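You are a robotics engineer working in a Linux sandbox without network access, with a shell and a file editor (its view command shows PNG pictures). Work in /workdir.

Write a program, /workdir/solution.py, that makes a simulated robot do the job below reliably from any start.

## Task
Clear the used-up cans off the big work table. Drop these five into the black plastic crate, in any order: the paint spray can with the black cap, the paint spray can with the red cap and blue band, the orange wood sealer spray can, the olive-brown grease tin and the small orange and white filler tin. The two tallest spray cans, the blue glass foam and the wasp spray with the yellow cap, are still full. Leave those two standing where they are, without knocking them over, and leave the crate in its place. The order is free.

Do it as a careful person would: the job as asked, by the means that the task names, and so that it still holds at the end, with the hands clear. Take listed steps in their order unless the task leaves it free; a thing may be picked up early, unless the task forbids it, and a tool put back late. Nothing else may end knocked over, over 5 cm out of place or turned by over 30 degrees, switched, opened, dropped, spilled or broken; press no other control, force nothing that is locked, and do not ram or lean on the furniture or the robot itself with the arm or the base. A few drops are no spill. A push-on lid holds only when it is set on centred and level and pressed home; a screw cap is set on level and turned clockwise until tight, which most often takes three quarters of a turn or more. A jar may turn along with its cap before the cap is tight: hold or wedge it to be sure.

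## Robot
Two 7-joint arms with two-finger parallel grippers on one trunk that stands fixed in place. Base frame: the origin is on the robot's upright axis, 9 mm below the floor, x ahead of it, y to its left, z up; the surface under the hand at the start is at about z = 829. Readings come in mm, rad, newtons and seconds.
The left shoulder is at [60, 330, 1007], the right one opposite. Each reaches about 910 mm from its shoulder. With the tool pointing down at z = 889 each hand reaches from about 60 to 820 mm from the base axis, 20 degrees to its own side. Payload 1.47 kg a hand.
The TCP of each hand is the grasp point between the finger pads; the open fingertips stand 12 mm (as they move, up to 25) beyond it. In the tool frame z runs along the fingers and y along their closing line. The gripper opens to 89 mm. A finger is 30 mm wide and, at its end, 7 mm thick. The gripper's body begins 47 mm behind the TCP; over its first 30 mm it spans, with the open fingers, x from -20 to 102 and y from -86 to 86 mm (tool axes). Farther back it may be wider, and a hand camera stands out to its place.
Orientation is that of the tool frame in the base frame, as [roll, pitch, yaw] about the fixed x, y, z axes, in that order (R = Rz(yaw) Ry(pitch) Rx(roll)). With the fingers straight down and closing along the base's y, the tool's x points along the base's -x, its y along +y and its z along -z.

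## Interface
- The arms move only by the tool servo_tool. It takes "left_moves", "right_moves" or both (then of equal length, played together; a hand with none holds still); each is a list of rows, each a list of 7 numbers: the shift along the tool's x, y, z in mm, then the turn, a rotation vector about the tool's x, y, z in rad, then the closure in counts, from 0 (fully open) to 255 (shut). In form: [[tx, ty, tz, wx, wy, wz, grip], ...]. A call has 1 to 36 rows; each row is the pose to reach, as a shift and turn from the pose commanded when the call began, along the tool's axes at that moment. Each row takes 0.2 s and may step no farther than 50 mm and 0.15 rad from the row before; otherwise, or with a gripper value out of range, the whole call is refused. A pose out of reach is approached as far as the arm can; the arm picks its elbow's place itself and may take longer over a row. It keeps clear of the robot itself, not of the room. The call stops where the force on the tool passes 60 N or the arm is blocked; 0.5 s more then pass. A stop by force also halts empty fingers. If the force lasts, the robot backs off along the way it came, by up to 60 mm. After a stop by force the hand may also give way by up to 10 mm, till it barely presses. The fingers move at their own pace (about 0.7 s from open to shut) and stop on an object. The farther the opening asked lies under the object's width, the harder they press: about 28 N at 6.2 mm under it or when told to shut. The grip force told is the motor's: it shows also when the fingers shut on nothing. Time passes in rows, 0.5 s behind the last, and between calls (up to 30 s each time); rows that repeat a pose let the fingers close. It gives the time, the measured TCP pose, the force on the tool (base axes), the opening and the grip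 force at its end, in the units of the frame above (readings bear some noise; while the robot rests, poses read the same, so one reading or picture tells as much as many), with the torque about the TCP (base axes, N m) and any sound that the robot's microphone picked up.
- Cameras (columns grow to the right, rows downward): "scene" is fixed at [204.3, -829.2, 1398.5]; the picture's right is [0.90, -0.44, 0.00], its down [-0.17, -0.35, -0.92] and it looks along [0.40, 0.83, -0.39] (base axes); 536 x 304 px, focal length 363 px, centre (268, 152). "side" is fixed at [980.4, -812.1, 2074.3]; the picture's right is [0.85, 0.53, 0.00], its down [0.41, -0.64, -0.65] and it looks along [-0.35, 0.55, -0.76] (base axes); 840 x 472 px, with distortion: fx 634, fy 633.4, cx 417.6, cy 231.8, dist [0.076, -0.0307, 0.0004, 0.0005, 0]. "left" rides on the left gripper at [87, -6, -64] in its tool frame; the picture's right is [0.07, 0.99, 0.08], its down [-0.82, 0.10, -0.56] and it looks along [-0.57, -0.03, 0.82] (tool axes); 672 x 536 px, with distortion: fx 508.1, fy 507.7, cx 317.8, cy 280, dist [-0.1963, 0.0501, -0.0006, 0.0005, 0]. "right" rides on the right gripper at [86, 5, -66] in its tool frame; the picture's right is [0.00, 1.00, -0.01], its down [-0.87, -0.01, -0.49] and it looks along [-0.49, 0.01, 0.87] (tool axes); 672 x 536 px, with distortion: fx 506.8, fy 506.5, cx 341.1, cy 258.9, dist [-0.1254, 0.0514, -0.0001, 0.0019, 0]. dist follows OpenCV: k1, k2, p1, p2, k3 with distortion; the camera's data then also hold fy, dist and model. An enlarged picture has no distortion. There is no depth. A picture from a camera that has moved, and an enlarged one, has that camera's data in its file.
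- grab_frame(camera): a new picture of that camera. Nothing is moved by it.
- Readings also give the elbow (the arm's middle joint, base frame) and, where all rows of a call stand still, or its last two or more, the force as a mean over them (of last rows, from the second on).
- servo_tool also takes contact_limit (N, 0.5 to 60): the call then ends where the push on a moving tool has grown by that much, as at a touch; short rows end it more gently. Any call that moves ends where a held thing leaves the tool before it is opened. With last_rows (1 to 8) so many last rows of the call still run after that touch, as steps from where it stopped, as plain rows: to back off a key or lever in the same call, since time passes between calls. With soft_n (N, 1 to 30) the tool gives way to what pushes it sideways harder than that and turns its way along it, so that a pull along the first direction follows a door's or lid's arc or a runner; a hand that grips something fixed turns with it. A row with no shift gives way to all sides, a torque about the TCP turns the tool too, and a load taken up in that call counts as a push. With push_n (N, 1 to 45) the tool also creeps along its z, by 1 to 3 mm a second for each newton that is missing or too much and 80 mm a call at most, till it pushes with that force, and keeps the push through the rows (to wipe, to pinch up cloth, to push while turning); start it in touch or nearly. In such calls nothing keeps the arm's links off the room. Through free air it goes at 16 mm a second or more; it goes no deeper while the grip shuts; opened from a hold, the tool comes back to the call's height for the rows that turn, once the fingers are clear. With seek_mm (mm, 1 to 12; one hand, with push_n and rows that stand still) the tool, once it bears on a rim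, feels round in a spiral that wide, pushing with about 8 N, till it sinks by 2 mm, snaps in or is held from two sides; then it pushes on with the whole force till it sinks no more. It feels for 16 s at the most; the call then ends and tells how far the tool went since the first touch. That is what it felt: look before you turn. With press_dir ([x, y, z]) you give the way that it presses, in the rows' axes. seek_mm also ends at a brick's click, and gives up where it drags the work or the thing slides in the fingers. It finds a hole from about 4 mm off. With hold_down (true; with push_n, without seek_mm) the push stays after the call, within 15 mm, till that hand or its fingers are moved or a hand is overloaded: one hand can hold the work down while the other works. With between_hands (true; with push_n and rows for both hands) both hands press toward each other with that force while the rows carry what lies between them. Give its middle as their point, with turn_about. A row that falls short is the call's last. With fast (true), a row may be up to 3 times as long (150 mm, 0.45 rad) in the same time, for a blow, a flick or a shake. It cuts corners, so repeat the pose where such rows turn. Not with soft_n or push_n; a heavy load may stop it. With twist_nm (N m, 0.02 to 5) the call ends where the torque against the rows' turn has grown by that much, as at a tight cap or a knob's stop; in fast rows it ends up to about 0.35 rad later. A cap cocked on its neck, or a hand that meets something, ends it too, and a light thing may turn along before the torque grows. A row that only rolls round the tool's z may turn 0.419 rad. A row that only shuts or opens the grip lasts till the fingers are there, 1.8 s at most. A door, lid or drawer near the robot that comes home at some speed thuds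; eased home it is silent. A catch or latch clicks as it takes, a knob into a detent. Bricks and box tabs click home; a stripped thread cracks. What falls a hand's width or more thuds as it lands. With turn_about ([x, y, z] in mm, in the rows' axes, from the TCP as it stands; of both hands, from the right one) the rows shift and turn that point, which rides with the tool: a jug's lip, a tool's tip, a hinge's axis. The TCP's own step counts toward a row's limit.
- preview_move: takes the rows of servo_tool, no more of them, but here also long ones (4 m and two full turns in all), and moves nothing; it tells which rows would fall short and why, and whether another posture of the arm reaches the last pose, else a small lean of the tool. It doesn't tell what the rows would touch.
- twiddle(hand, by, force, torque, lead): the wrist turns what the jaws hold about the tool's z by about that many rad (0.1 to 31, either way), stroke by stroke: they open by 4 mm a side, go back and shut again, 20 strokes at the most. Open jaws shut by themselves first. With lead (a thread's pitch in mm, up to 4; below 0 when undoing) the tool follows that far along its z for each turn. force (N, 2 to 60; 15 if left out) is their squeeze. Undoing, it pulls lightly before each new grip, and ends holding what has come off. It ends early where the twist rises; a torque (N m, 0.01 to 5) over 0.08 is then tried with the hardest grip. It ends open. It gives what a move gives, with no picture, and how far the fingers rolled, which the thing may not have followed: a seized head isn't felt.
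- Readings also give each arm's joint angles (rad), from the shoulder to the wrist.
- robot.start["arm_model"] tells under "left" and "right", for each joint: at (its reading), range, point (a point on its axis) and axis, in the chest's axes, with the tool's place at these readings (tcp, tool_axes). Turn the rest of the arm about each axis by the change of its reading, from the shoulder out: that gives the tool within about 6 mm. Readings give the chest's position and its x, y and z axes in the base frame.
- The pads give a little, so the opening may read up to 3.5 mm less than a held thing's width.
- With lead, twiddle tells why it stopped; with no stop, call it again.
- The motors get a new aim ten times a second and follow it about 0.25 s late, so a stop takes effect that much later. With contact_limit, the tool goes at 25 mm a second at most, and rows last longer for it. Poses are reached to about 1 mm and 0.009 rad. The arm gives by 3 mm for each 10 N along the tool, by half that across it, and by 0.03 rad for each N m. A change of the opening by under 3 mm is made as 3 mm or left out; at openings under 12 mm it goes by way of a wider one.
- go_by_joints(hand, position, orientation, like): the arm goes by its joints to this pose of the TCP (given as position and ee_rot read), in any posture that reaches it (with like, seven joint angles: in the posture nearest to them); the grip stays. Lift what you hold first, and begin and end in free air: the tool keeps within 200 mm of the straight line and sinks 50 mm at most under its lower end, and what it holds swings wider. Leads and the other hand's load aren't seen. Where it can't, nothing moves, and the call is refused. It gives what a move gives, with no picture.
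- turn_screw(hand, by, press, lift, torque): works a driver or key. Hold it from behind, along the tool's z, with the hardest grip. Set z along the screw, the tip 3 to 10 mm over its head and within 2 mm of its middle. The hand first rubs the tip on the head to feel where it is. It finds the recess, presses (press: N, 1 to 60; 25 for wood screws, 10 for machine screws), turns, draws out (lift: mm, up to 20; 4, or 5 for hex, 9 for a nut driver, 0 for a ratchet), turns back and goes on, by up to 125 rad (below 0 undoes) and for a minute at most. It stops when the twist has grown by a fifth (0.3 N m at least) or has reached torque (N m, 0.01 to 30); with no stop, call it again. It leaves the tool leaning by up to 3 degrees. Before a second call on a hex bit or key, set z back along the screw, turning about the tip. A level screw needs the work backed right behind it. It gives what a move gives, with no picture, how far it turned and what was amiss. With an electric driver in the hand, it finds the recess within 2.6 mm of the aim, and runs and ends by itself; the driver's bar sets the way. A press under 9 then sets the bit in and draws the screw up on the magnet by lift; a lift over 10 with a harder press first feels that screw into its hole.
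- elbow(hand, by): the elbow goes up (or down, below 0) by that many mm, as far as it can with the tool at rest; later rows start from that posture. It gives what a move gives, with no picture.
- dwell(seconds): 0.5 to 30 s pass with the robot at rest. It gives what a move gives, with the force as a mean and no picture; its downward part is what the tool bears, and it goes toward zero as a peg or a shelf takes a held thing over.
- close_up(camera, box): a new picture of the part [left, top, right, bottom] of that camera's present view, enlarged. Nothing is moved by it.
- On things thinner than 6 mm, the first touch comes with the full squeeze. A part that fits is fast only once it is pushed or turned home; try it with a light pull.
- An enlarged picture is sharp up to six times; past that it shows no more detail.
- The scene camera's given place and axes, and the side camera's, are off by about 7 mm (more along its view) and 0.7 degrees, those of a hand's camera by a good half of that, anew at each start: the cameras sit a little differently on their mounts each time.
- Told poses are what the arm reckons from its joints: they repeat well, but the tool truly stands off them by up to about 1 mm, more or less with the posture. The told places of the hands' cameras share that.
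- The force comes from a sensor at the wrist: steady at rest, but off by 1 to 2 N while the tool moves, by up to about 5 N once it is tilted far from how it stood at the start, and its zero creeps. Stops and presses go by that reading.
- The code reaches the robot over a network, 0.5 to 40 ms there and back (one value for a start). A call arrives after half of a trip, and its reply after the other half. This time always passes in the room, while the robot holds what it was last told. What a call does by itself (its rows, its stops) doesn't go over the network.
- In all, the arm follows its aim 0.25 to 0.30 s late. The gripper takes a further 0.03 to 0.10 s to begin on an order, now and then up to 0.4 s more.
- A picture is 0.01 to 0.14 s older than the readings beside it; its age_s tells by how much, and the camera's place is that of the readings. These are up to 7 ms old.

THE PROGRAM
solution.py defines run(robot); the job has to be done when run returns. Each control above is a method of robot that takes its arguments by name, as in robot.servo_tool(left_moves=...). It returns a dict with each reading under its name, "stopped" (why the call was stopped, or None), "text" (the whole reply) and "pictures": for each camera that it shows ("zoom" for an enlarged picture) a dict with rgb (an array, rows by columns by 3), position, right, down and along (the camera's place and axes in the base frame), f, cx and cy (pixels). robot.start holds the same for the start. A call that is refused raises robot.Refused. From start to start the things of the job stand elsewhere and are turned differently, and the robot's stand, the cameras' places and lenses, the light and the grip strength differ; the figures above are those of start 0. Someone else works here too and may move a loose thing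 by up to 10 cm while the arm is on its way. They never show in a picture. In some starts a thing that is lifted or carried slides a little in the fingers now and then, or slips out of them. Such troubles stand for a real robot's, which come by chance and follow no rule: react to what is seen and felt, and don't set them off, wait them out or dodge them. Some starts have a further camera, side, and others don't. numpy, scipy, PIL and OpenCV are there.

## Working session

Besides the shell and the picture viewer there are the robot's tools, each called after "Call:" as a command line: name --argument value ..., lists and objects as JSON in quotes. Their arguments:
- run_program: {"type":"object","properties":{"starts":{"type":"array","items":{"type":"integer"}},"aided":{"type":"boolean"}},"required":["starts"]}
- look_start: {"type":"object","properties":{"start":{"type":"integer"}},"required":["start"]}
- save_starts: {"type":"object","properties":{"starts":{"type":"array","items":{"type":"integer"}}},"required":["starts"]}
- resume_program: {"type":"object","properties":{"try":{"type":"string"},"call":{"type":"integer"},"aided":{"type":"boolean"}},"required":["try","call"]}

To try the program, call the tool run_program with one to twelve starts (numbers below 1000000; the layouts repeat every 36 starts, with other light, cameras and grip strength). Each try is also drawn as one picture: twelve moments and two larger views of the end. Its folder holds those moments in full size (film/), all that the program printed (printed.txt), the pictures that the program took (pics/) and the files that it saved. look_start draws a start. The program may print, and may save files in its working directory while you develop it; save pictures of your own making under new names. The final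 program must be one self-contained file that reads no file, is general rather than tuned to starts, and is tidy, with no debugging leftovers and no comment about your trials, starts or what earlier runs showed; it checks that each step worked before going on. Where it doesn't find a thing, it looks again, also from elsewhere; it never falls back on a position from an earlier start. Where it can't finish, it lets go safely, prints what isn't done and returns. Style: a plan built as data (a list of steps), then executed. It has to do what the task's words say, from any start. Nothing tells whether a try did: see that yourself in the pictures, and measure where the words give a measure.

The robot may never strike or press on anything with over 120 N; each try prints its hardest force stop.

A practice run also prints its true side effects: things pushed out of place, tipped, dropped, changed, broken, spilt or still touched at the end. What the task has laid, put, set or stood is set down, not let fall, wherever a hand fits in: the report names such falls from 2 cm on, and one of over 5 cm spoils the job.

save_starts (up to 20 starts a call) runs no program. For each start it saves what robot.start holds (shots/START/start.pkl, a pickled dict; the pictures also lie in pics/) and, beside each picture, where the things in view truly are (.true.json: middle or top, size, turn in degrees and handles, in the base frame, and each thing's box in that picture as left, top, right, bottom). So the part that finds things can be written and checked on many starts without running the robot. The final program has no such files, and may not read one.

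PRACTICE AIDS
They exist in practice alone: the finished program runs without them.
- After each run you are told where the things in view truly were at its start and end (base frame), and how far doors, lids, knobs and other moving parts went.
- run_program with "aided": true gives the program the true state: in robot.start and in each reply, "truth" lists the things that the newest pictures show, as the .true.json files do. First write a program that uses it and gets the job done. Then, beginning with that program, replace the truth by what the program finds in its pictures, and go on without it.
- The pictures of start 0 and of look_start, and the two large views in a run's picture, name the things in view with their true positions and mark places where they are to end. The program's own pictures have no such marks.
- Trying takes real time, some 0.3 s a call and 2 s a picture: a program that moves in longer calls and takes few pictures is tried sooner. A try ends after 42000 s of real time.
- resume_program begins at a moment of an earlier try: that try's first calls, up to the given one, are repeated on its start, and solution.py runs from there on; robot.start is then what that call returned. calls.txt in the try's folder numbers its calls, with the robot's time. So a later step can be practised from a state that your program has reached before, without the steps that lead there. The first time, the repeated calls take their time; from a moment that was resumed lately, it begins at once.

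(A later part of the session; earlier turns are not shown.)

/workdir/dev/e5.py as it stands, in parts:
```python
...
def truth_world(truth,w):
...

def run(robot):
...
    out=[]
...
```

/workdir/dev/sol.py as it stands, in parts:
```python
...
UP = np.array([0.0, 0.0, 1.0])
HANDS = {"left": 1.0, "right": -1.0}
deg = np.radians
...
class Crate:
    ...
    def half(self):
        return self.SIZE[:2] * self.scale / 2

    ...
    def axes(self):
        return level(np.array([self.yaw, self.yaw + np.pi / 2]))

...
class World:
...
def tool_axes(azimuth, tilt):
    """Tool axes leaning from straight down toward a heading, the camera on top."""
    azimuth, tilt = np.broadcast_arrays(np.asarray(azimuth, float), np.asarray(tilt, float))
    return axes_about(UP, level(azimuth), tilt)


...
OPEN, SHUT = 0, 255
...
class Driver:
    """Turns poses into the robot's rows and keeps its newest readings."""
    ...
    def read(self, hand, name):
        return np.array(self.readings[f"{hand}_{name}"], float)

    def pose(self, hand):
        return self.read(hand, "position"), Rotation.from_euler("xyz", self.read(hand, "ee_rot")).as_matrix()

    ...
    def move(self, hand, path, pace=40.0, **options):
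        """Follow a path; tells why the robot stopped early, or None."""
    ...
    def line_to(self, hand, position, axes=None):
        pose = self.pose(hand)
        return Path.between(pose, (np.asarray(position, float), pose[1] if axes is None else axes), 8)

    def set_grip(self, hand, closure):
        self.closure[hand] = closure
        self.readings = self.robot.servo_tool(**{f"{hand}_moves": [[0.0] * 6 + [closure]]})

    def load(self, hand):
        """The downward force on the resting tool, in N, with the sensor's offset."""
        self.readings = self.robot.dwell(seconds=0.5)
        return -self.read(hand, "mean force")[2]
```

View /workdir/dev/v.png

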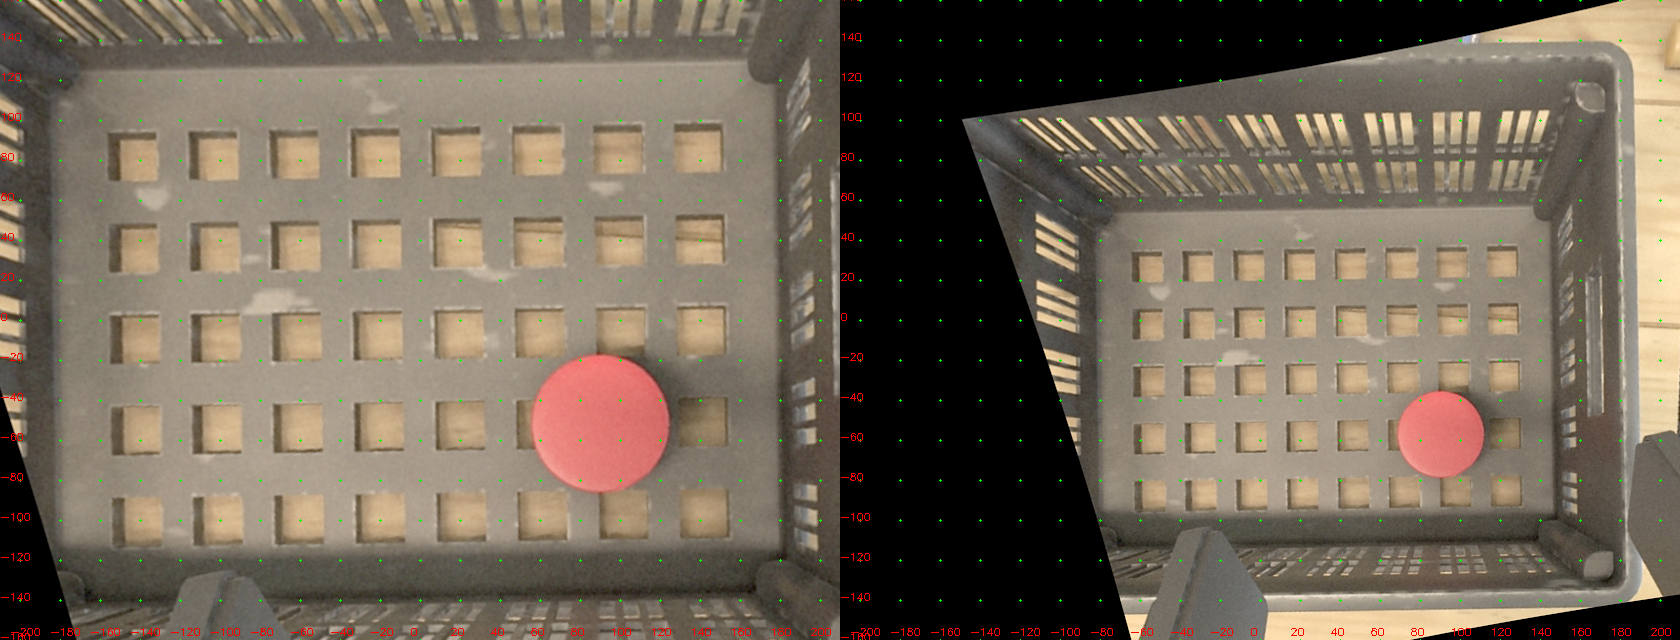

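```bash
cd /workdir/dev; python3 - <<'E'
s=open('e3.py').read()
head=s[:s.index('def run')]
open('e5.py','w').write(head+'''
def run(robot):
    dr=Driver(robot); w=World(); truth_world(robot.start['truth'],w); h='right'
    for k in HANDS: dr.move(k,dr.line_to(k,np.r_[dr.pose(k)[0][:2],1300]))
    for k in HANDS: dr.readings=robot.go_by_joints(hand=k,position=[450,330*HANDS[k],1330],orientation=Rotation.from_matrix(tool_axes(0,deg(30))).as_euler('xyz').tolist(),like=[0,-.45,0,1.6,0,1.5,0])
    def go(p,R=None,pace=40,**k):
        s=dr.move(h,dr.line_to(h,p,R),pace,**k); truth_world(dr.readings['truth'],w); return s
    n='filler tin'; c=w.cans[n]; R=tool_axes(deg(-6),0.); g=c.top-38*UP
    go(g+260*UP,R); go(g,R); dr.set_grip(h,SHUT); go(g+250*UP); go([520,-40,g[2]+240]); cr=w.crate
    def spot(a,b): return cr.foot+(a-cr.half[0])*cr.axes[0]+(cr.half[1]-b)*cr.axes[1]+UP*(11+92)
    go(spot(230,60)+185*UP,tool_axes(deg(-6),deg(12))); go(spot(200,80)+60*UP,R)
    out=[]
    for a,b in [(200,90),(200,75),(200,62),(150,110),(150,90),(150,75),(150,62),(110,120),(110,90),(110,75),(110,62)]:
        p=spot(a,b); s0=go(p+30*UP,R); s=go(p-8*UP,R,4,contact_limit=5); out.append((a,b,round(dr.pose(h)[0][2]-p[2],1),w.cans[n].t['tilt'],dr.readings[h+'_moment'][:2],s0)); go(p+30*UP,R)
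    print(out); out=[]
    for fall in (60,100):
      for a,b in [(150,110),(130,120),(110,120),(170,100),(150,90),(110,90),(200,90),(200,75),(150,75),(110,75)]:
        p=spot(a,b); go(dr.pose(h)[0]+20*UP); go(p+fall*UP,R); t0=w.cans[n].t['tilt']; f0=w.cans[n].foot; dr.set_grip(h,OPEN); dr.load(h); truth_world(dr.readings['truth'],w); c=w.cans[n]
        print(fall,a,b,t0,np.round(c.foot-f0),c.t['tilt'])
        if c.t['tilt']>5: return
        go(c.top-38*UP,R); dr.set_grip(h,SHUT)
''')
E
cat sol.py e5.py > ../solution.py
```

```text
(no output)
```

Call:
run_program --starts '[25]' --aided true

```text
start 25: the program ran to its end; ended at 157 s after 114 calls; force stops 0; side effects: none; picture: runs/010_start25/film.png
truly, at the start (base frame, mm): black paint can middle [433.0, 232.0, 905.0], turned -116.0 degrees; scrap crate middle [746.0, -90.0, 899.0], turned 84.0 degrees; red paint can middle [436.0, -426.0, 915.0], turned -47.0 degrees; wood sealer can middle [495.0, -144.0, 913.0], turned 0.0 degrees; grease tin middle [528.0, 55.0, 888.0], turned 19.0 degrees; filler tin middle [339.0, 40.0, 878.0], turned 53.0 degrees; glass foam can middle [570.0, 191.0, 948.0], turned 58.0 degrees; wasp spray can middle [501.0, -225.0, 945.0], turned 177.0 degrees; spray can cap middle [436.0, -426.0, 1010.0], turned -47.0 degrees; spray can cap middle [501.0, -225.0, 1068.0], turned 177.0 degrees; spray can cap middle [570.0, 191.0, 1074.0], turned 58.0 degrees; spray can cap middle [433.0, 232.0, 988.0], turned -116.0 degrees; spray can cap middle [495.0, -144.0, 1004.0], turned 0.0 degrees
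truly, at the end (base frame, mm): black paint can middle [433.0, 232.0, 905.0], turned -116.0 degrees; scrap crate middle [748.0, -89.0, 899.0], turned 84.0 degrees; red paint can middle [436.0, -426.0, 915.0], turned -47.0 degrees; wood sealer can middle [495.0, -144.0, 913.0], turned 0.0 degrees; grease tin middle [528.0, 55.0, 888.0], turned 19.0 degrees; filler tin middle [682.0, -188.0, 856.0], turned -16.0 degrees; glass foam can middle [570.0, 191.0, 948.0], turned 58.0 degrees; wasp spray can middle [501.0, -225.0, 945.0], turned 177.0 degrees; spray can cap middle [495.0, -144.0, 1004.0], turned 0.0 degrees; spray can cap middle [501.0, -225.0, 1068.0], turned 177.0 degrees; spray can cap middle [570.0, 191.0, 1074.0], turned 58.0 degrees; spray can cap middle [433.0, 232.0, 988.0], turned -116.0 degrees; tape measure middle [1013.0, -189.0, 846.0], turned -76.0 degrees; spray can cap middle [436.0, -426.0, 1010.0], turned -47.0 degrees; left screw middle [1032.0, 32.0, 889.0], slid to 0.0 (shut 0.0, open 22.0); right screw middle [1075.0, -10.0, 889.0], slid to 0.0 (shut 0.0, open 22.0)
truly, parts that move: left screw slides from 0 (shut) to 22 (open) mm: 0 at the start, 0 to 0 on the way, 0 at the end; right screw slides from 0 (shut) to 22 (open) mm: 0 at the start, 0 to 0 on the way, 0 at the end
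[(200, 90, np.float64(1.6), 0, [0.0, 0.04], None), (200, 75, np.float64(1.6), 0, [0.01, 0.07], None), (200, 62, np.float64(1.7), 0, [-0.05, 0.05], None), (150, 110, np.float64(1.6), 0, [-0.06, 0.01], None), (150, 90, np.float64(1.6), 0, [-0.01, -0.08], None), (150, 75, np.float64(1.3), 0, [-0.01, -0.03], None), (150, 62, np.float64(1.6), 0, [-0.01, -0.03], None), (110, 120, np.float64(1.5), 0, [-0.07, -0.08], None), (110, 90, np.float64(1.5), 0, [-0.04, 0.0], None), (110, 75, np.float64(1.5), 0, [0.01, -0.01], None), (110, 62, np.float64(1.6), 0, [0.01, -0.07], None)]
60 150 110 0 [ -1.   2. -57.] 0
60 130 120 0 [  1.   1. -59.] 0
60 110 120 0 [  3. -11. -59.] 0
60 170 100 0 [ -1. -15. -59.] 0
60 150 90 0 [  2. -24. -59.] 0
60 110 90 2 [ -6.  12. -28.] 0
60 200 90 2 [ -2.  -6. -29.] 0
60 200 75 0 [  1.   6. -59.] 0
60 150 75 0 [  0.   4. -60.] 0
60 110 75 0 [  0.   1. -59.] 0
100 150 110 1 [ -3. -15. -98.] 0
100 130 120 0 [ -25.  -29. -101.] 90
```

```bash
cd /workdir && ls . src dev runs shots && cat src/1_things.py src/2_arm.py
```

```text
.:
dev
pics
runs
shots
solution.py
src
start0

dev:
a.py
base.py
build.sh
common.py
e1.py
e2.py
e3.py
e4.py
e5.py
g.py
g2.py
g3.py
g4.py
g5.py
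hq.py
k.py
m.py
m_left.png
m_right.png
m_scene.png
m_side.png
mont.py
o1.txt
o2.txt
sol.py
tp.py
v.png

runs:
003_start0
004_start0
005_start0
005_start1
005_start2
005_start3
006_start3
007_start3
008_start1
009_start0
009_start3
009_start4
009_start5
009_start6
009_start7
010_start25

shots:
0
1
10
11
12
13
14
15
16
17
18
19
2
20
21
22
23
24
25
3
4
5
6
7
8
9

src:
1_things.py
2_arm.py
4_plan.py
5_drive.py
"""Clear the five used-up cans off the work table into the crate.

The hand cameras measure the table, the crate and all seven cans. For each
used-up can a transfer is planned as a list of steps that keeps hand, arm and
load clear of everything else, and is then executed with a check at each step.
Lengths are in mm and angles in rad, in the base frame unless noted.
"""
import itertools
from dataclasses import dataclass, field, replace

import cv2
import numpy as np
from scipy.optimize import least_squares
from scipy.spatial.transform import Rotation

UP = np.array([0.0, 0.0, 1.0])
HANDS = {"left": 1.0, "right": -1.0}
deg = np.radians


def norm(v):
    return np.sqrt(np.einsum("...i,...i->...", v, v))


def unit(v):
    return v / np.maximum(norm(v), 1e-9)[..., None]


def level(angle):
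    """The level unit vector with this heading."""
    return np.stack([np.cos(angle), np.sin(angle), np.zeros_like(angle)], -1)


def heading(v):
    return np.arctan2(v[..., 1], v[..., 0])


def corner_distance(a, b):
    """Signed distance to the region where both a and b are negative."""
    return np.hypot(np.maximum(a, 0), np.maximum(b, 0)) + np.minimum(np.maximum(a, b), 0)


# ---------------------------------------------------------------- the things

@dataclass(frozen=True)
class Kind:
    """Nominal shape of a can; the true size is measured as a scale of it."""
    radius: float
    height: float
    cap: float
    used_up: bool


KINDS = {
    "black paint can": Kind(32.5, 190, 49, True),
    "red paint can": Kind(32.5, 210, 49, True),
    "wood sealer can": Kind(32.5, 205, 49, True),
    "grease tin": Kind(28, 150, 0, True),
    "filler tin": Kind(31, 130, 0, True),
    "glass foam can": Kind(32.5, 271, 49, False),
    "wasp spray can": Kind(32.5, 266, 49, False),
}
USED_UP = [name for name, kind in KINDS.items() if kind.used_up]


@dataclass
class Can:
    name: str
    foot: np.ndarray
    axis: np.ndarray
    scale: float

    @property
    def radius(self):
        return KINDS[self.name].radius * self.scale

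    @property
    def height(self):
        return KINDS[self.name].height * self.scale

    @property
    def cap(self):
        return KINDS[self.name].cap * self.scale

    @property
    def top(self):
        return self.foot + self.axis * self.height

    @property
    def middle(self):
        return self.foot + self.axis * self.height / 2

    @property
    def upright(self):
        return self.axis[2] > 0.98

    def distance(self, points):
        offset = points - self.middle
        along = offset @ self.axis
        across = np.sqrt(np.maximum(norm(offset) ** 2 - along ** 2, 0))
        return corner_distance(across - self.radius, np.abs(along) - self.height / 2)


@dataclass
class Crate:
    foot: np.ndarray
    yaw: float
    scale: float

    SIZE = np.array([400.0, 300.0, 170.0])
    WALL, FLOOR, POST = 22.0, 11.0, 20.0

    @property
    def half(self):
        return self.SIZE[:2] * self.scale / 2

    @property
    def rim(self):
        return self.foot[2] + self.SIZE[2] * self.scale

    @property
    def floor(self):
        return self.foot[2] + self.FLOOR

    @property
    def axes(self):
        return level(np.array([self.yaw, self.yaw + np.pi / 2]))

    def beyond(self, points):
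        """How far points lie outside the outline, along and across the crate."""
        return np.abs((points - self.foot) @ self.axes.T) - self.half

    def outside(self, points):
        beyond = self.beyond(points)
        return corner_distance(beyond[..., 0], beyond[..., 1])

    def distance(self, points):
        """Distance to the walls and corner posts."""
        wall = np.abs(self.outside(points) + self.WALL / 2) - self.WALL / 2
        post = norm(self.beyond(points) + self.WALL + 4) - self.POST
        return corner_distance(np.minimum(wall, post), points[..., 2] - self.rim)

    def holds(self, can):
        return self.outside(can.middle) < -self.WALL and can.middle[2] < self.rim


@dataclass
class World:
    table: float = None
    crate: Crate = None
    cans: dict = field(default_factory=dict)

    def distance(self, points, without=None):
        """Distance to the crate and to every can but the one named."""
        things = [self.crate] + [can for can in self.cans.values() if can.name != without]
        return np.min([thing.distance(points) for thing in things], axis=0)

    def left_over(self):
        return [name for name in USED_UP
                if name not in self.cans or not self.crate.holds(self.cans[name])]


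# ------------------------------------------------------------------ the arms

def tool_axes(azimuth, tilt):
    """Tool axes leaning from straight down toward a heading, the camera on top."""
    azimuth, tilt = np.broadcast_arrays(np.asarray(azimuth, float), np.asarray(tilt, float))
    return axes_about(UP, level(azimuth), tilt)


def axes_about(axis, toward, tilt):
    """Tool axes leaning from against `axis` toward a direction square to it."""
    c, s = np.cos(tilt)[..., None], np.sin(tilt)[..., None]
    x, z = c * toward + s * axis, s * toward - c * axis
    return np.stack([x, np.cross(z, x), z], -1)


def beads(start, end, radius, count):
    """A row of spheres, each as (x, y, z, radius)."""
    return [(*point, radius) for point in np.linspace(start, end, count)]


def hand_spheres():
    """The hand as spheres in the tool frame, with the fingers open and on a can."""
    half = []
    for x in (-10, 10):
        half += beads((x, 50.5, 7), (x, 50.5, -28), 7, 4) + beads((x, 38, 15), (x, 44, 12), 7, 2)
    half += beads((0, 62, -42), (0, 77, -67), 10, 3) + beads((0, 70, -55), (0, 62, -76), 10, 2)
    for z, back, front in ((-56, -12, 17), (-80, -19, 21), (-105, -25, 25), (-135, -29, 29)):
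        half += beads((back, 14, z), (back, 43, z), 11, 2) + beads((front, 14, z), (front, 43, z), 11, 2)
        half += [(0, 43, z, 11)]
    half += beads((-50, 13, -87), (-50, 13, -109), 10, 2) + [(0, 45, -168, 16)]
    camera = beads((50, 0, -110), (72, 0, -95), 12, 2) + [(97, 0, -78, 26)]
    return np.array(half + [(x, -y, z, r) for x, y, z, r in half] + camera)


HAND_SPHERES = hand_spheres()
COARSE_HAND = np.array([(0, 0, -125, 62), (0, 35, -55, 55), (0, -35, -55, 55), (85, 0, -85, 40),
                        (0, 45, -5, 30), (0, -45, -5, 30)], float)
# Spheres carried by each joint of the right arm, from the shoulder, with all joints at zero.
# The left arm is its mirror image.
LINK_SPHERES = {
    1: beads((0, 50, 20), (0, 40, 130), 52, 2) + beads((0, 0, 150), (0, 0, 200), 56, 2),
    2: beads((20, 0, 250), (52, 0, 293), 56, 2),
    3: beads((52, -50, 293), (-15, -45, 365), 54, 3) + beads((-25, 0, 365), (-25, 0, 490), 52, 4),
    4: [(-25, -15, 525, 48)] + beads((-25, -58, 565), (-25, -62, 640), 48, 3),
    5: beads((-25, -30, 635), (-25, 12, 635), 52, 2) + [(-63, 5, 632, 50)]
    + beads((-101, 0, 622), (-101, 0, 680), 51, 3) + [(-101, 0, 715, 44)],
}
WRIST = np.array([-76.0, 0.0, -247.0])
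WRIST_REACH = 632.0


class Arm:
    """Kinematics and shape of one arm, for many postures at once."""

    def __init__(self, start, hand):
        model = start["arm_model"][hand]
        chest, origin = np.array(start["chest axes"]).T, np.array(start["chest position"])
        self.hand = hand
        self.at, self.range = np.array(model["at"]), np.array(model["range"])
        self.points = np.array(model["point"]) @ chest.T + origin
        self.axes = unit(np.array(model["axis"]) @ chest.T)
        self.skew = np.cross(np.eye(3), self.axes[:, None])
        self.tcp = chest @ model["tcp"] + origin
        self.tool = Rotation.from_matrix(chest @ np.array(model["tool_axes"]).T).as_matrix()
        self.shoulder = self.points[0]
        turns, shifts = self.frames(np.zeros(7))
        mirror = [1, -HANDS[hand], 1]
        self.links = {j: (np.array(s)[:, :3] * mirror + self.shoulder - shifts[j]) @ turns[j]
                      for j, s in LINK_SPHERES.items()}
        self.radii = np.concatenate([np.array(s)[:, 3] for s in LINK_SPHERES.values()])

    def frames(self, joints):
        turn, shift, turns, shifts = np.eye(3), np.zeros(3), [], []
        for j, (point, skew) in enumerate(zip(self.points, self.skew)):
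            angle = (joints[..., j] - self.at[j])[..., None, None]
            pivot = turn @ point + shift
            turn = turn @ (np.eye(3) + np.sin(angle) * skew + (1 - np.cos(angle)) * (skew @ skew))
            shift = pivot - turn @ point
            turns.append(turn)
            shifts.append(shift)
        return turns, shifts

    def sphere_centres(self, joints):
        turns, shifts = self.frames(joints)
        return np.concatenate([centres @ np.swapaxes(turns[j], -1, -2) + shifts[j][..., None, :]
                               for j, centres in self.links.items()], -2)

    def step_toward(self, joints, position, axes):
        """One least-motion step toward the poses, and the error before it."""
        turns, shifts = self.frames(joints)
        tcp, tool = turns[6] @ self.tcp + shifts[6], turns[6] @ self.tool
        twist = 0.5 * np.cross(tool, axes, axis=-2).sum(-1)
        error = np.concatenate([(position - tcp) / 300, twist], -1)
        spins = np.stack([turn @ axis for turn, axis in zip(turns, self.axes)], -2)
        pivots = np.stack([t @ p + s for t, p, s in zip(turns, self.points, shifts)], -2)
        columns = np.concatenate([np.cross(spins, tcp[..., None, :] - pivots) / 300, spins], -1)
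        gram = np.swapaxes(columns, -1, -2) @ columns + 5e-4 * np.eye(6)
        step = (columns @ np.linalg.solve(gram, error[..., None]))[..., 0]
        return joints + np.clip(step, -0.3, 0.3), norm(error)

    def follow(self, joints, path):
        """Postures along a batch of paths, and which paths the arm can follow."""
        joints = np.broadcast_to(joints, (len(path.positions), 7))
        postures, able = [], np.ones(len(joints), bool)
        for k in range(path.positions.shape[1]):
            before = joints
            for _ in range(3):
                joints, error = self.step_toward(joints, path.positions[:, k], path.axes[:, k])
            slack = np.minimum(joints - self.range[:, 0], self.range[:, 1] - joints).min(-1)
            able &= (error < 0.005) & (slack > 0.12) & (np.abs(joints - before).max(-1) < 0.45)
            postures.append(joints)
        return np.stack(postures, 1), able


@dataclass
class Path:
    """Tool poses in a row; leading dimensions hold a batch of such paths."""
    positions: np.ndarray
    axes: np.ndarray

    @staticmethod
    def between(start, end, count):
        """Straight paths between poses, each given as (positions, axes)."""
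        (p0, r0), (p1, r1) = start, end
        p0, p1 = np.broadcast_arrays(p0, p1)
        r0 = np.broadcast_to(r0, p0.shape + (3,))
        share = np.linspace(0, 1, count + 1)[1:, None]
        turn = Rotation.from_matrix((np.swapaxes(r0, -1, -2) @ r1).reshape(-1, 3, 3)).as_rotvec()
        turns = Rotation.from_rotvec((turn[:, None] * share).reshape(-1, 3)).as_matrix()
        return Path(p0[..., None, :] + share * (p1 - p0)[..., None, :],
                    r0[..., None, :, :] @ turns.reshape(p0.shape[:-1] + (count, 3, 3)))

    def __add__(self, other):
        return Path(np.concatenate([self.positions, other.positions], -2),
                    np.concatenate([self.axes, other.axes], -3))

    def __getitem__(self, index):
        return Path(self.positions[index], self.axes[index])

    @property
    def end(self):
        return self.positions[..., -1, :], self.axes[..., -1, :, :]

    def carry(self, points):
        """Where points of the tool frame are at each pose."""
        return points @ np.swapaxes(self.axes, -1, -2) + self.positions[..., None, :]
```

```bash
cd /workdir && cat src/4_plan.py src/5_drive.py
```

```text
# -------------------------------------------------------- planning a transfer

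PALM_BEHIND, PALM_FRONT, PALM_GAP = 47.0, 25.0, 6.0
LEAST_CLEARANCE, AMPLE_CLEARANCE = 5.0, 22.0


@dataclass
class Hold:
    """A can as it sits in the hand, in the tool frame."""
    tilt: float
    can: Can

    @staticmethod
    def choices(can):
        """Ways to hold a can; a spray can only by its body, since its cap pulls off."""
        holds = []
        for tilt in deg([63, 72, 85] if can.cap else [45, 32, 62, 15, 0] if can.upright else [62, 85]):
            c, s = np.cos(tilt), np.sin(tilt)
            if tilt > deg(55):
                beyond = max((can.radius + PALM_GAP + PALM_FRONT * c) / s - PALM_BEHIND, 2)
                depth = can.cap + 28 if can.cap else 45 if can.upright else can.height / 2
            else:
                beyond = 8 * s
                depth = (PALM_BEHIND - PALM_GAP + beyond - can.radius * s) / c
            axis = np.array([s, 0, -c])
            foot = beyond * UP - (can.height - depth) * axis
            holds.append(Hold(tilt, replace(can, foot=foot, axis=axis)))
        return holds

    def spheres(self):
        can = self.can
        side = np.array([0.0, 1.0, 0.0])
        angles = np.linspace(0, 2 * np.pi, 10, endpoint=False)[:, None]
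        ring = (can.radius - 6) * (np.cos(angles) * side + np.sin(angles) * np.cross(side, can.axis))
        rims = [(*point, 7) for end in (can.foot + 6 * can.axis, can.top - 6 * can.axis)
                for point in end + ring]
        inset = can.radius * can.axis
        return np.array(rims + beads(can.foot + inset, can.top - inset, can.radius + 1, 7))

    def can_at(self, position, axes):
        return replace(self.can, foot=position + axes @ self.can.foot, axis=axes @ self.can.axis)


@dataclass
class Route:
    """Named legs of a movement, the posture at its end and how poor it is."""
    cost: float
    hold: Hold
    legs: dict
    joints: np.ndarray


def tightness(clearance):
    """A cost that grows as the clearance runs out."""
    lack = np.clip((AMPLE_CLEARANCE - clearance) / (AMPLE_CLEARANCE - LEAST_CLEARANCE), 0, None)
    return np.where(clearance < LEAST_CLEARANCE, np.inf, 4 * lack ** 2)


class Planner:
    """Plans the movements of one arm while the other rests."""

    def __init__(self, world, arm, robot_spheres):
        self.world, self.arm, self.robot_spheres = world, arm, robot_spheres
        self.skyline = max([world.crate.rim] + [can.top[2] for can in world.cans.values()])

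    def clearance(self, path, spheres, without):
        """Least distance from spheres riding on the tool to the things around."""
        gaps = self.world.distance(path.carry(spheres[:, :3]), without) - spheres[:, 3]
        return gaps.min((-1, -2))

    def try_paths(self, joints, path, spheres, name):
        """The cost of each path for the whole arm, and the postures at the ends."""
        postures, able = self.arm.follow(joints, path)
        cost = np.full(len(able), np.inf)
        if able.any():
            path, centres = path[able], self.arm.sphere_centres(postures[able])
            links = np.minimum(self.world.distance(centres, name), centres[..., 2] - self.world.table)
            clearance = np.minimum(self.clearance(path, spheres, name),
                                   (links - self.arm.radii).min((-1, -2)) - 5)
            coarse = np.r_[COARSE_HAND, spheres[spheres[:, 3] > 26]]
            outer = np.concatenate([centres[..., 6::2, :], path.carry(coarse[:, :3])], -2)
            radii = np.r_[self.arm.radii[6::2], coarse[:, 3]] + 10
            own = np.min([(norm(outer - s[:3]) - s[3] - radii).min((-1, -2))
                          for s in self.robot_spheres], axis=0)
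            travel = np.abs(np.diff(postures[able], axis=1)).max(-1).sum(-1)
            cost[able] = tightness(clearance) + tightness(own / 2) / 2 + 0.25 * travel
        return cost, postures[:, -1]

    def within_reach(self, path):
        """The path, lowered wherever the arm would be stretched too far."""
        wrist = path.carry(WRIST[None])[..., 0, :] - self.arm.shoulder
        room = np.sqrt(np.maximum(WRIST_REACH ** 2 - norm(wrist[..., :2]) ** 2, 0))
        return Path(path.positions - np.maximum(wrist[..., 2] - room, 0)[..., None] * UP, path.axes)

    def picks(self, can, pose, joints):
        """Routes from the present pose to a grip on the can, the best first."""
        routes = []
        if can.upright:
            toward = level(heading(can.foot - self.arm.shoulder) + deg(np.arange(-120, 121, 6)))
        else:
            side = unit(np.cross(can.axis, UP))
            roll = deg(np.arange(-24, 25, 8))[:, None]
            toward = np.cos(roll) * np.cross(can.axis, side) + np.sin(roll) * side
        for (rank, hold), back in itertools.product(enumerate(Hold.choices(can)), (65, 30)):
            axes = axes_about(can.axis, toward, hold.tilt)
            grip = can.foot - axes @ hold.can.foot
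            near = grip - back * axes[..., 2]
            above = near + (self.skyline + 70 - near[:, 2:]) * UP
            legs = {"hover": Path.between(pose, (above, axes), 14),
                    "descend": Path.between((above, axes), (near, axes), 10),
                    "approach": Path.between((near, axes), (grip, axes), 4)}
            lowest = (legs["approach"].carry(HAND_SPHERES[:, :3])[..., 2] - HAND_SPHERES[:, 3]).min((1, 2))
            free = np.flatnonzero((self.clearance(legs["approach"], HAND_SPHERES, can.name) > LEAST_CLEARANCE)
                                  & (lowest > self.world.table + 3))
            if len(free):
                legs = {name: self.within_reach(leg) if name != "approach" else leg
                        for name, leg in legs.items()}
                whole = (legs["hover"] + legs["descend"] + legs["approach"])[free]
                costs, ends = self.try_paths(joints, whole, HAND_SPHERES, can.name)
                costs += 0.4 * rank + 0.8 * (back < 50)
                routes += [Route(cost, hold, {name: leg[i] for name, leg in legs.items()}, end)
                           for cost, i, end in zip(costs, free, ends) if np.isfinite(cost)]
        return sorted(routes, key=lambda route: route.cost)

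    def release_poses(self, hold):
        """Tool poses that let the can go upright inside the crate, the best first.

        The arm reaches only the near part of the crate, and over its wall, so the
        can may have to fall the last bit. Tins go to the crate's edges and leave
        the middle, where the hand gets lowest, to the spray cans.
        """
        crate, can = self.world.crate, hold.can
        room = crate.half - crate.WALL - can.radius - 12
        grid = np.array(list(itertools.product(*(np.linspace(-r, r, int(r / 8) + 1) for r in room))))
        spots = crate.foot + grid @ crate.axes + crate.FLOOR * UP
        gaps = self.world.distance(spots + 35 * UP, can.name) - can.radius
        outward = np.abs(spots[:, 1] - crate.foot[1]) - 0.5 * (spots[:, 0] - crate.foot[0])
        spot_cost = np.interp(gaps, [0, 10, 25], [25, 3, 0]) + (200 - outward) * (0.004 if can.cap else 0.025)
        index, swing, lean = (a.ravel() for a in np.meshgrid(
            np.arange(len(spots)), deg([-50, -30, -15, 0, 15, 30, 50]), deg([0, -30] if hold.tilt < 0.6 else [0])))
        axes = tool_axes(heading(spots[index] - self.arm.shoulder) + swing, hold.tilt - lean)
        positions = spots[index] + np.abs(np.sin(lean))[:, None] * can.radius * UP - axes @ can.foot
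        cost = spot_cost[index] + 20 * np.abs(lean) + 0.5 * np.abs(swing)
        spheres = np.r_[HAND_SPHERES, hold.spheres(), [(*WRIST, 55)]]
        poses, cramped = [], np.ones(len(cost), bool)
        for fall in (0, 12, 24, 36, 48, 60, 75, 90, 110, 140):
            raised = positions + fall * UP
            i = np.flatnonzero(cramped & (norm(raised + axes @ WRIST - self.arm.shoulder) < WRIST_REACH))
            clearance = self.clearance(Path(raised[i, None], axes[i, None]), spheres, can.name)
            cramped[i] = clearance < AMPLE_CLEARANCE + 40
            total = cost[i] + fall * (0.08 if can.cap else 0.04)
            poses.append((total + tightness(clearance), total, raised[i], axes[i]))
        rank, cost, positions, axes = (np.concatenate(part) for part in zip(*poses))
        order = np.argsort(rank)[:np.isfinite(rank).sum()]
        return rank[order], cost[order], positions[order], axes[order]

    def delivery(self, hold, pose, joints):
        """The best route from a grip on the can into the crate and out again, or None."""
        rank, extra, positions, axes = self.release_poses(hold)
        spheres = np.concatenate([HAND_SPHERES, hold.spheres()])
        hanging = norm(hold.can.foot) + 35
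        best = None
        for first in range(0, min(len(rank), 4000), 100):
            if best and best.cost < rank[first] + 1.5 + first / 300:
                break
            batch = slice(first, first + 100)
            release = positions[batch], axes[batch]
            backed = release[0] - 45 * release[1][..., 2], release[1]
            for height in (self.world.crate.rim + hanging, self.skyline + hanging):
                lifted = np.tile(np.r_[pose[0][:2], max(height, pose[0][2])], (len(release[0]), 1)), pose[1]
                over = release[0] + np.maximum(height - release[0][:, 2:], 0) * UP, release[1]
                out = backed[0] + np.maximum(self.skyline + 70 - backed[0][:, 2:], 0) * UP, release[1]
                legs = {"lift": Path.between(pose, lifted, 7), "carry": Path.between(lifted, over, 16),
                        "lower": Path.between(over, release, 7), "back off": Path.between(release, backed, 2),
                        "rise": Path.between(backed, out, 5)}
                legs = {name: self.within_reach(leg) for name, leg in legs.items()}
                loaded, ends = self.try_paths(joints, legs["lift"] + legs["carry"] + legs["lower"],
                                              spheres, hold.can.name)
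                empty, _ = self.try_paths(ends, legs["back off"] + legs["rise"], HAND_SPHERES, hold.can.name)
                costs = extra[batch] + np.maximum(loaded, empty)
                i = np.argmin(costs)
                if costs[i] < (best.cost if best else np.inf):
                    best = Route(costs[i], hold, {name: leg[i] for name, leg in legs.items()}, ends[i])
        return best


# ---------------------------------------------------------- driving the robot

OPEN, SHUT = 0, 255
HOME_POSTURE = np.array([0.53, -0.72, -0.77, 1.59, 0.49, 1.51, -1.01])


class StepFailed(Exception):
    """A step did not have the effect that it should have."""


def other(hand):
    return "left" if hand == "right" else "right"


class Driver:
    """Turns poses into the robot's rows and keeps its newest readings."""

    def __init__(self, robot):
        self.robot, self.readings = robot, robot.start
        self.arms = {hand: Arm(robot.start, hand) for hand in HANDS}
        self.closure = dict.fromkeys(HANDS, OPEN)

    def read(self, hand, name):
        return np.array(self.readings[f"{hand}_{name}"], float)

    def pose(self, hand):
        return self.read(hand, "position"), Rotation.from_euler("xyz", self.read(hand, "ee_rot")).as_matrix()

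    def joints(self, hand):
        return self.read(hand, "joint angles")

    def gap(self, hand):
        return float(self.read(hand, "finger_gap"))

    def spheres(self, hand):
        """One arm with its hand as it stands, coarsely."""
        arm, (position, axes) = self.arms[hand], self.pose(hand)
        links = np.c_[arm.sphere_centres(self.joints(hand)), arm.radii]
        return np.r_[links, np.c_[position + COARSE_HAND[:, :3] @ axes.T, COARSE_HAND[:, 3]]]

    def obstacles(self, hand):
        """The parts of the robot that this hand has to keep clear of."""
        trunk = beads((0, 0, 800), (0, 0, 1600), 50, 9)
        for arm in self.arms.values():
            trunk += beads(arm.shoulder, arm.shoulder - 200 * UP, 70, 3)
        return np.r_[self.spheres(other(hand)), trunk]

    def rows(self, hand, path):
        position, axes = self.pose(hand)
        turns = Rotation.from_matrix(axes.T @ path.axes).as_rotvec()
        return [[*row, self.closure[hand]] for row in np.c_[(path.positions - position) @ axes, turns].tolist()]

    def paced(self, hand, path, pace):
        """The path from the present pose, in rows of at most `pace` mm, eased at both ends."""
        position, axes = self.pose(hand)
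        path = Path(position[None], axes[None]) + path
        turns = Rotation.from_matrix(path.axes)
        between = turns[:-1].inv() * turns[1:]
        spans = np.maximum(norm(np.diff(path.positions, axis=0)), 320 * between.magnitude()) / pace
        marks = np.r_[0, np.cumsum(spans + 1e-6)]
        speeds = np.r_[0.5, np.ones(int(marks[-1])), 0.5]
        where = np.interp(np.cumsum(speeds) / speeds.sum() * marks[-1], marks, np.arange(len(marks)))
        i = np.minimum(where.astype(int), len(spans) - 1)
        share = (where - i)[:, None]
        return Path(path.positions[i] + share * (path.positions[i + 1] - path.positions[i]),
                    (turns[i] * Rotation.from_rotvec(share * between[i].as_rotvec())).as_matrix())

    def move(self, hand, path, pace=40.0, **options):
        """Follow a path; tells why the robot stopped early, or None."""
        path = self.paced(hand, path, pace)
        count = len(path.positions)
        for part in np.array_split(np.arange(count), -(-count // min(36, int(900 / pace)))):
            self.readings = self.robot.servo_tool(**{f"{hand}_moves": self.rows(hand, path[part])}, **options)
            if self.readings["stopped"]:
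                return self.readings["stopped"]
        return None

    def reach(self, hand, path, pace=40.0, tolerance=12.0):
        """Follow a path to its end, or fail."""
        stopped = self.move(hand, path, pace)
        missed = norm(self.pose(hand)[0] - path.end[0])
        if stopped or missed > tolerance:
            raise StepFailed(stopped or f"the {hand} hand fell {missed:.0f} mm short")

    def line_to(self, hand, position, axes=None):
        pose = self.pose(hand)
        return Path.between(pose, (np.asarray(position, float), pose[1] if axes is None else axes), 8)

    def set_grip(self, hand, closure):
        self.closure[hand] = closure
        self.readings = self.robot.servo_tool(**{f"{hand}_moves": [[0.0] * 6 + [closure]]})

    def load(self, hand):
        """The downward force on the resting tool, in N, with the sensor's offset."""
        self.readings = self.robot.dwell(seconds=0.5)
        return -self.read(hand, "mean force")[2]
```

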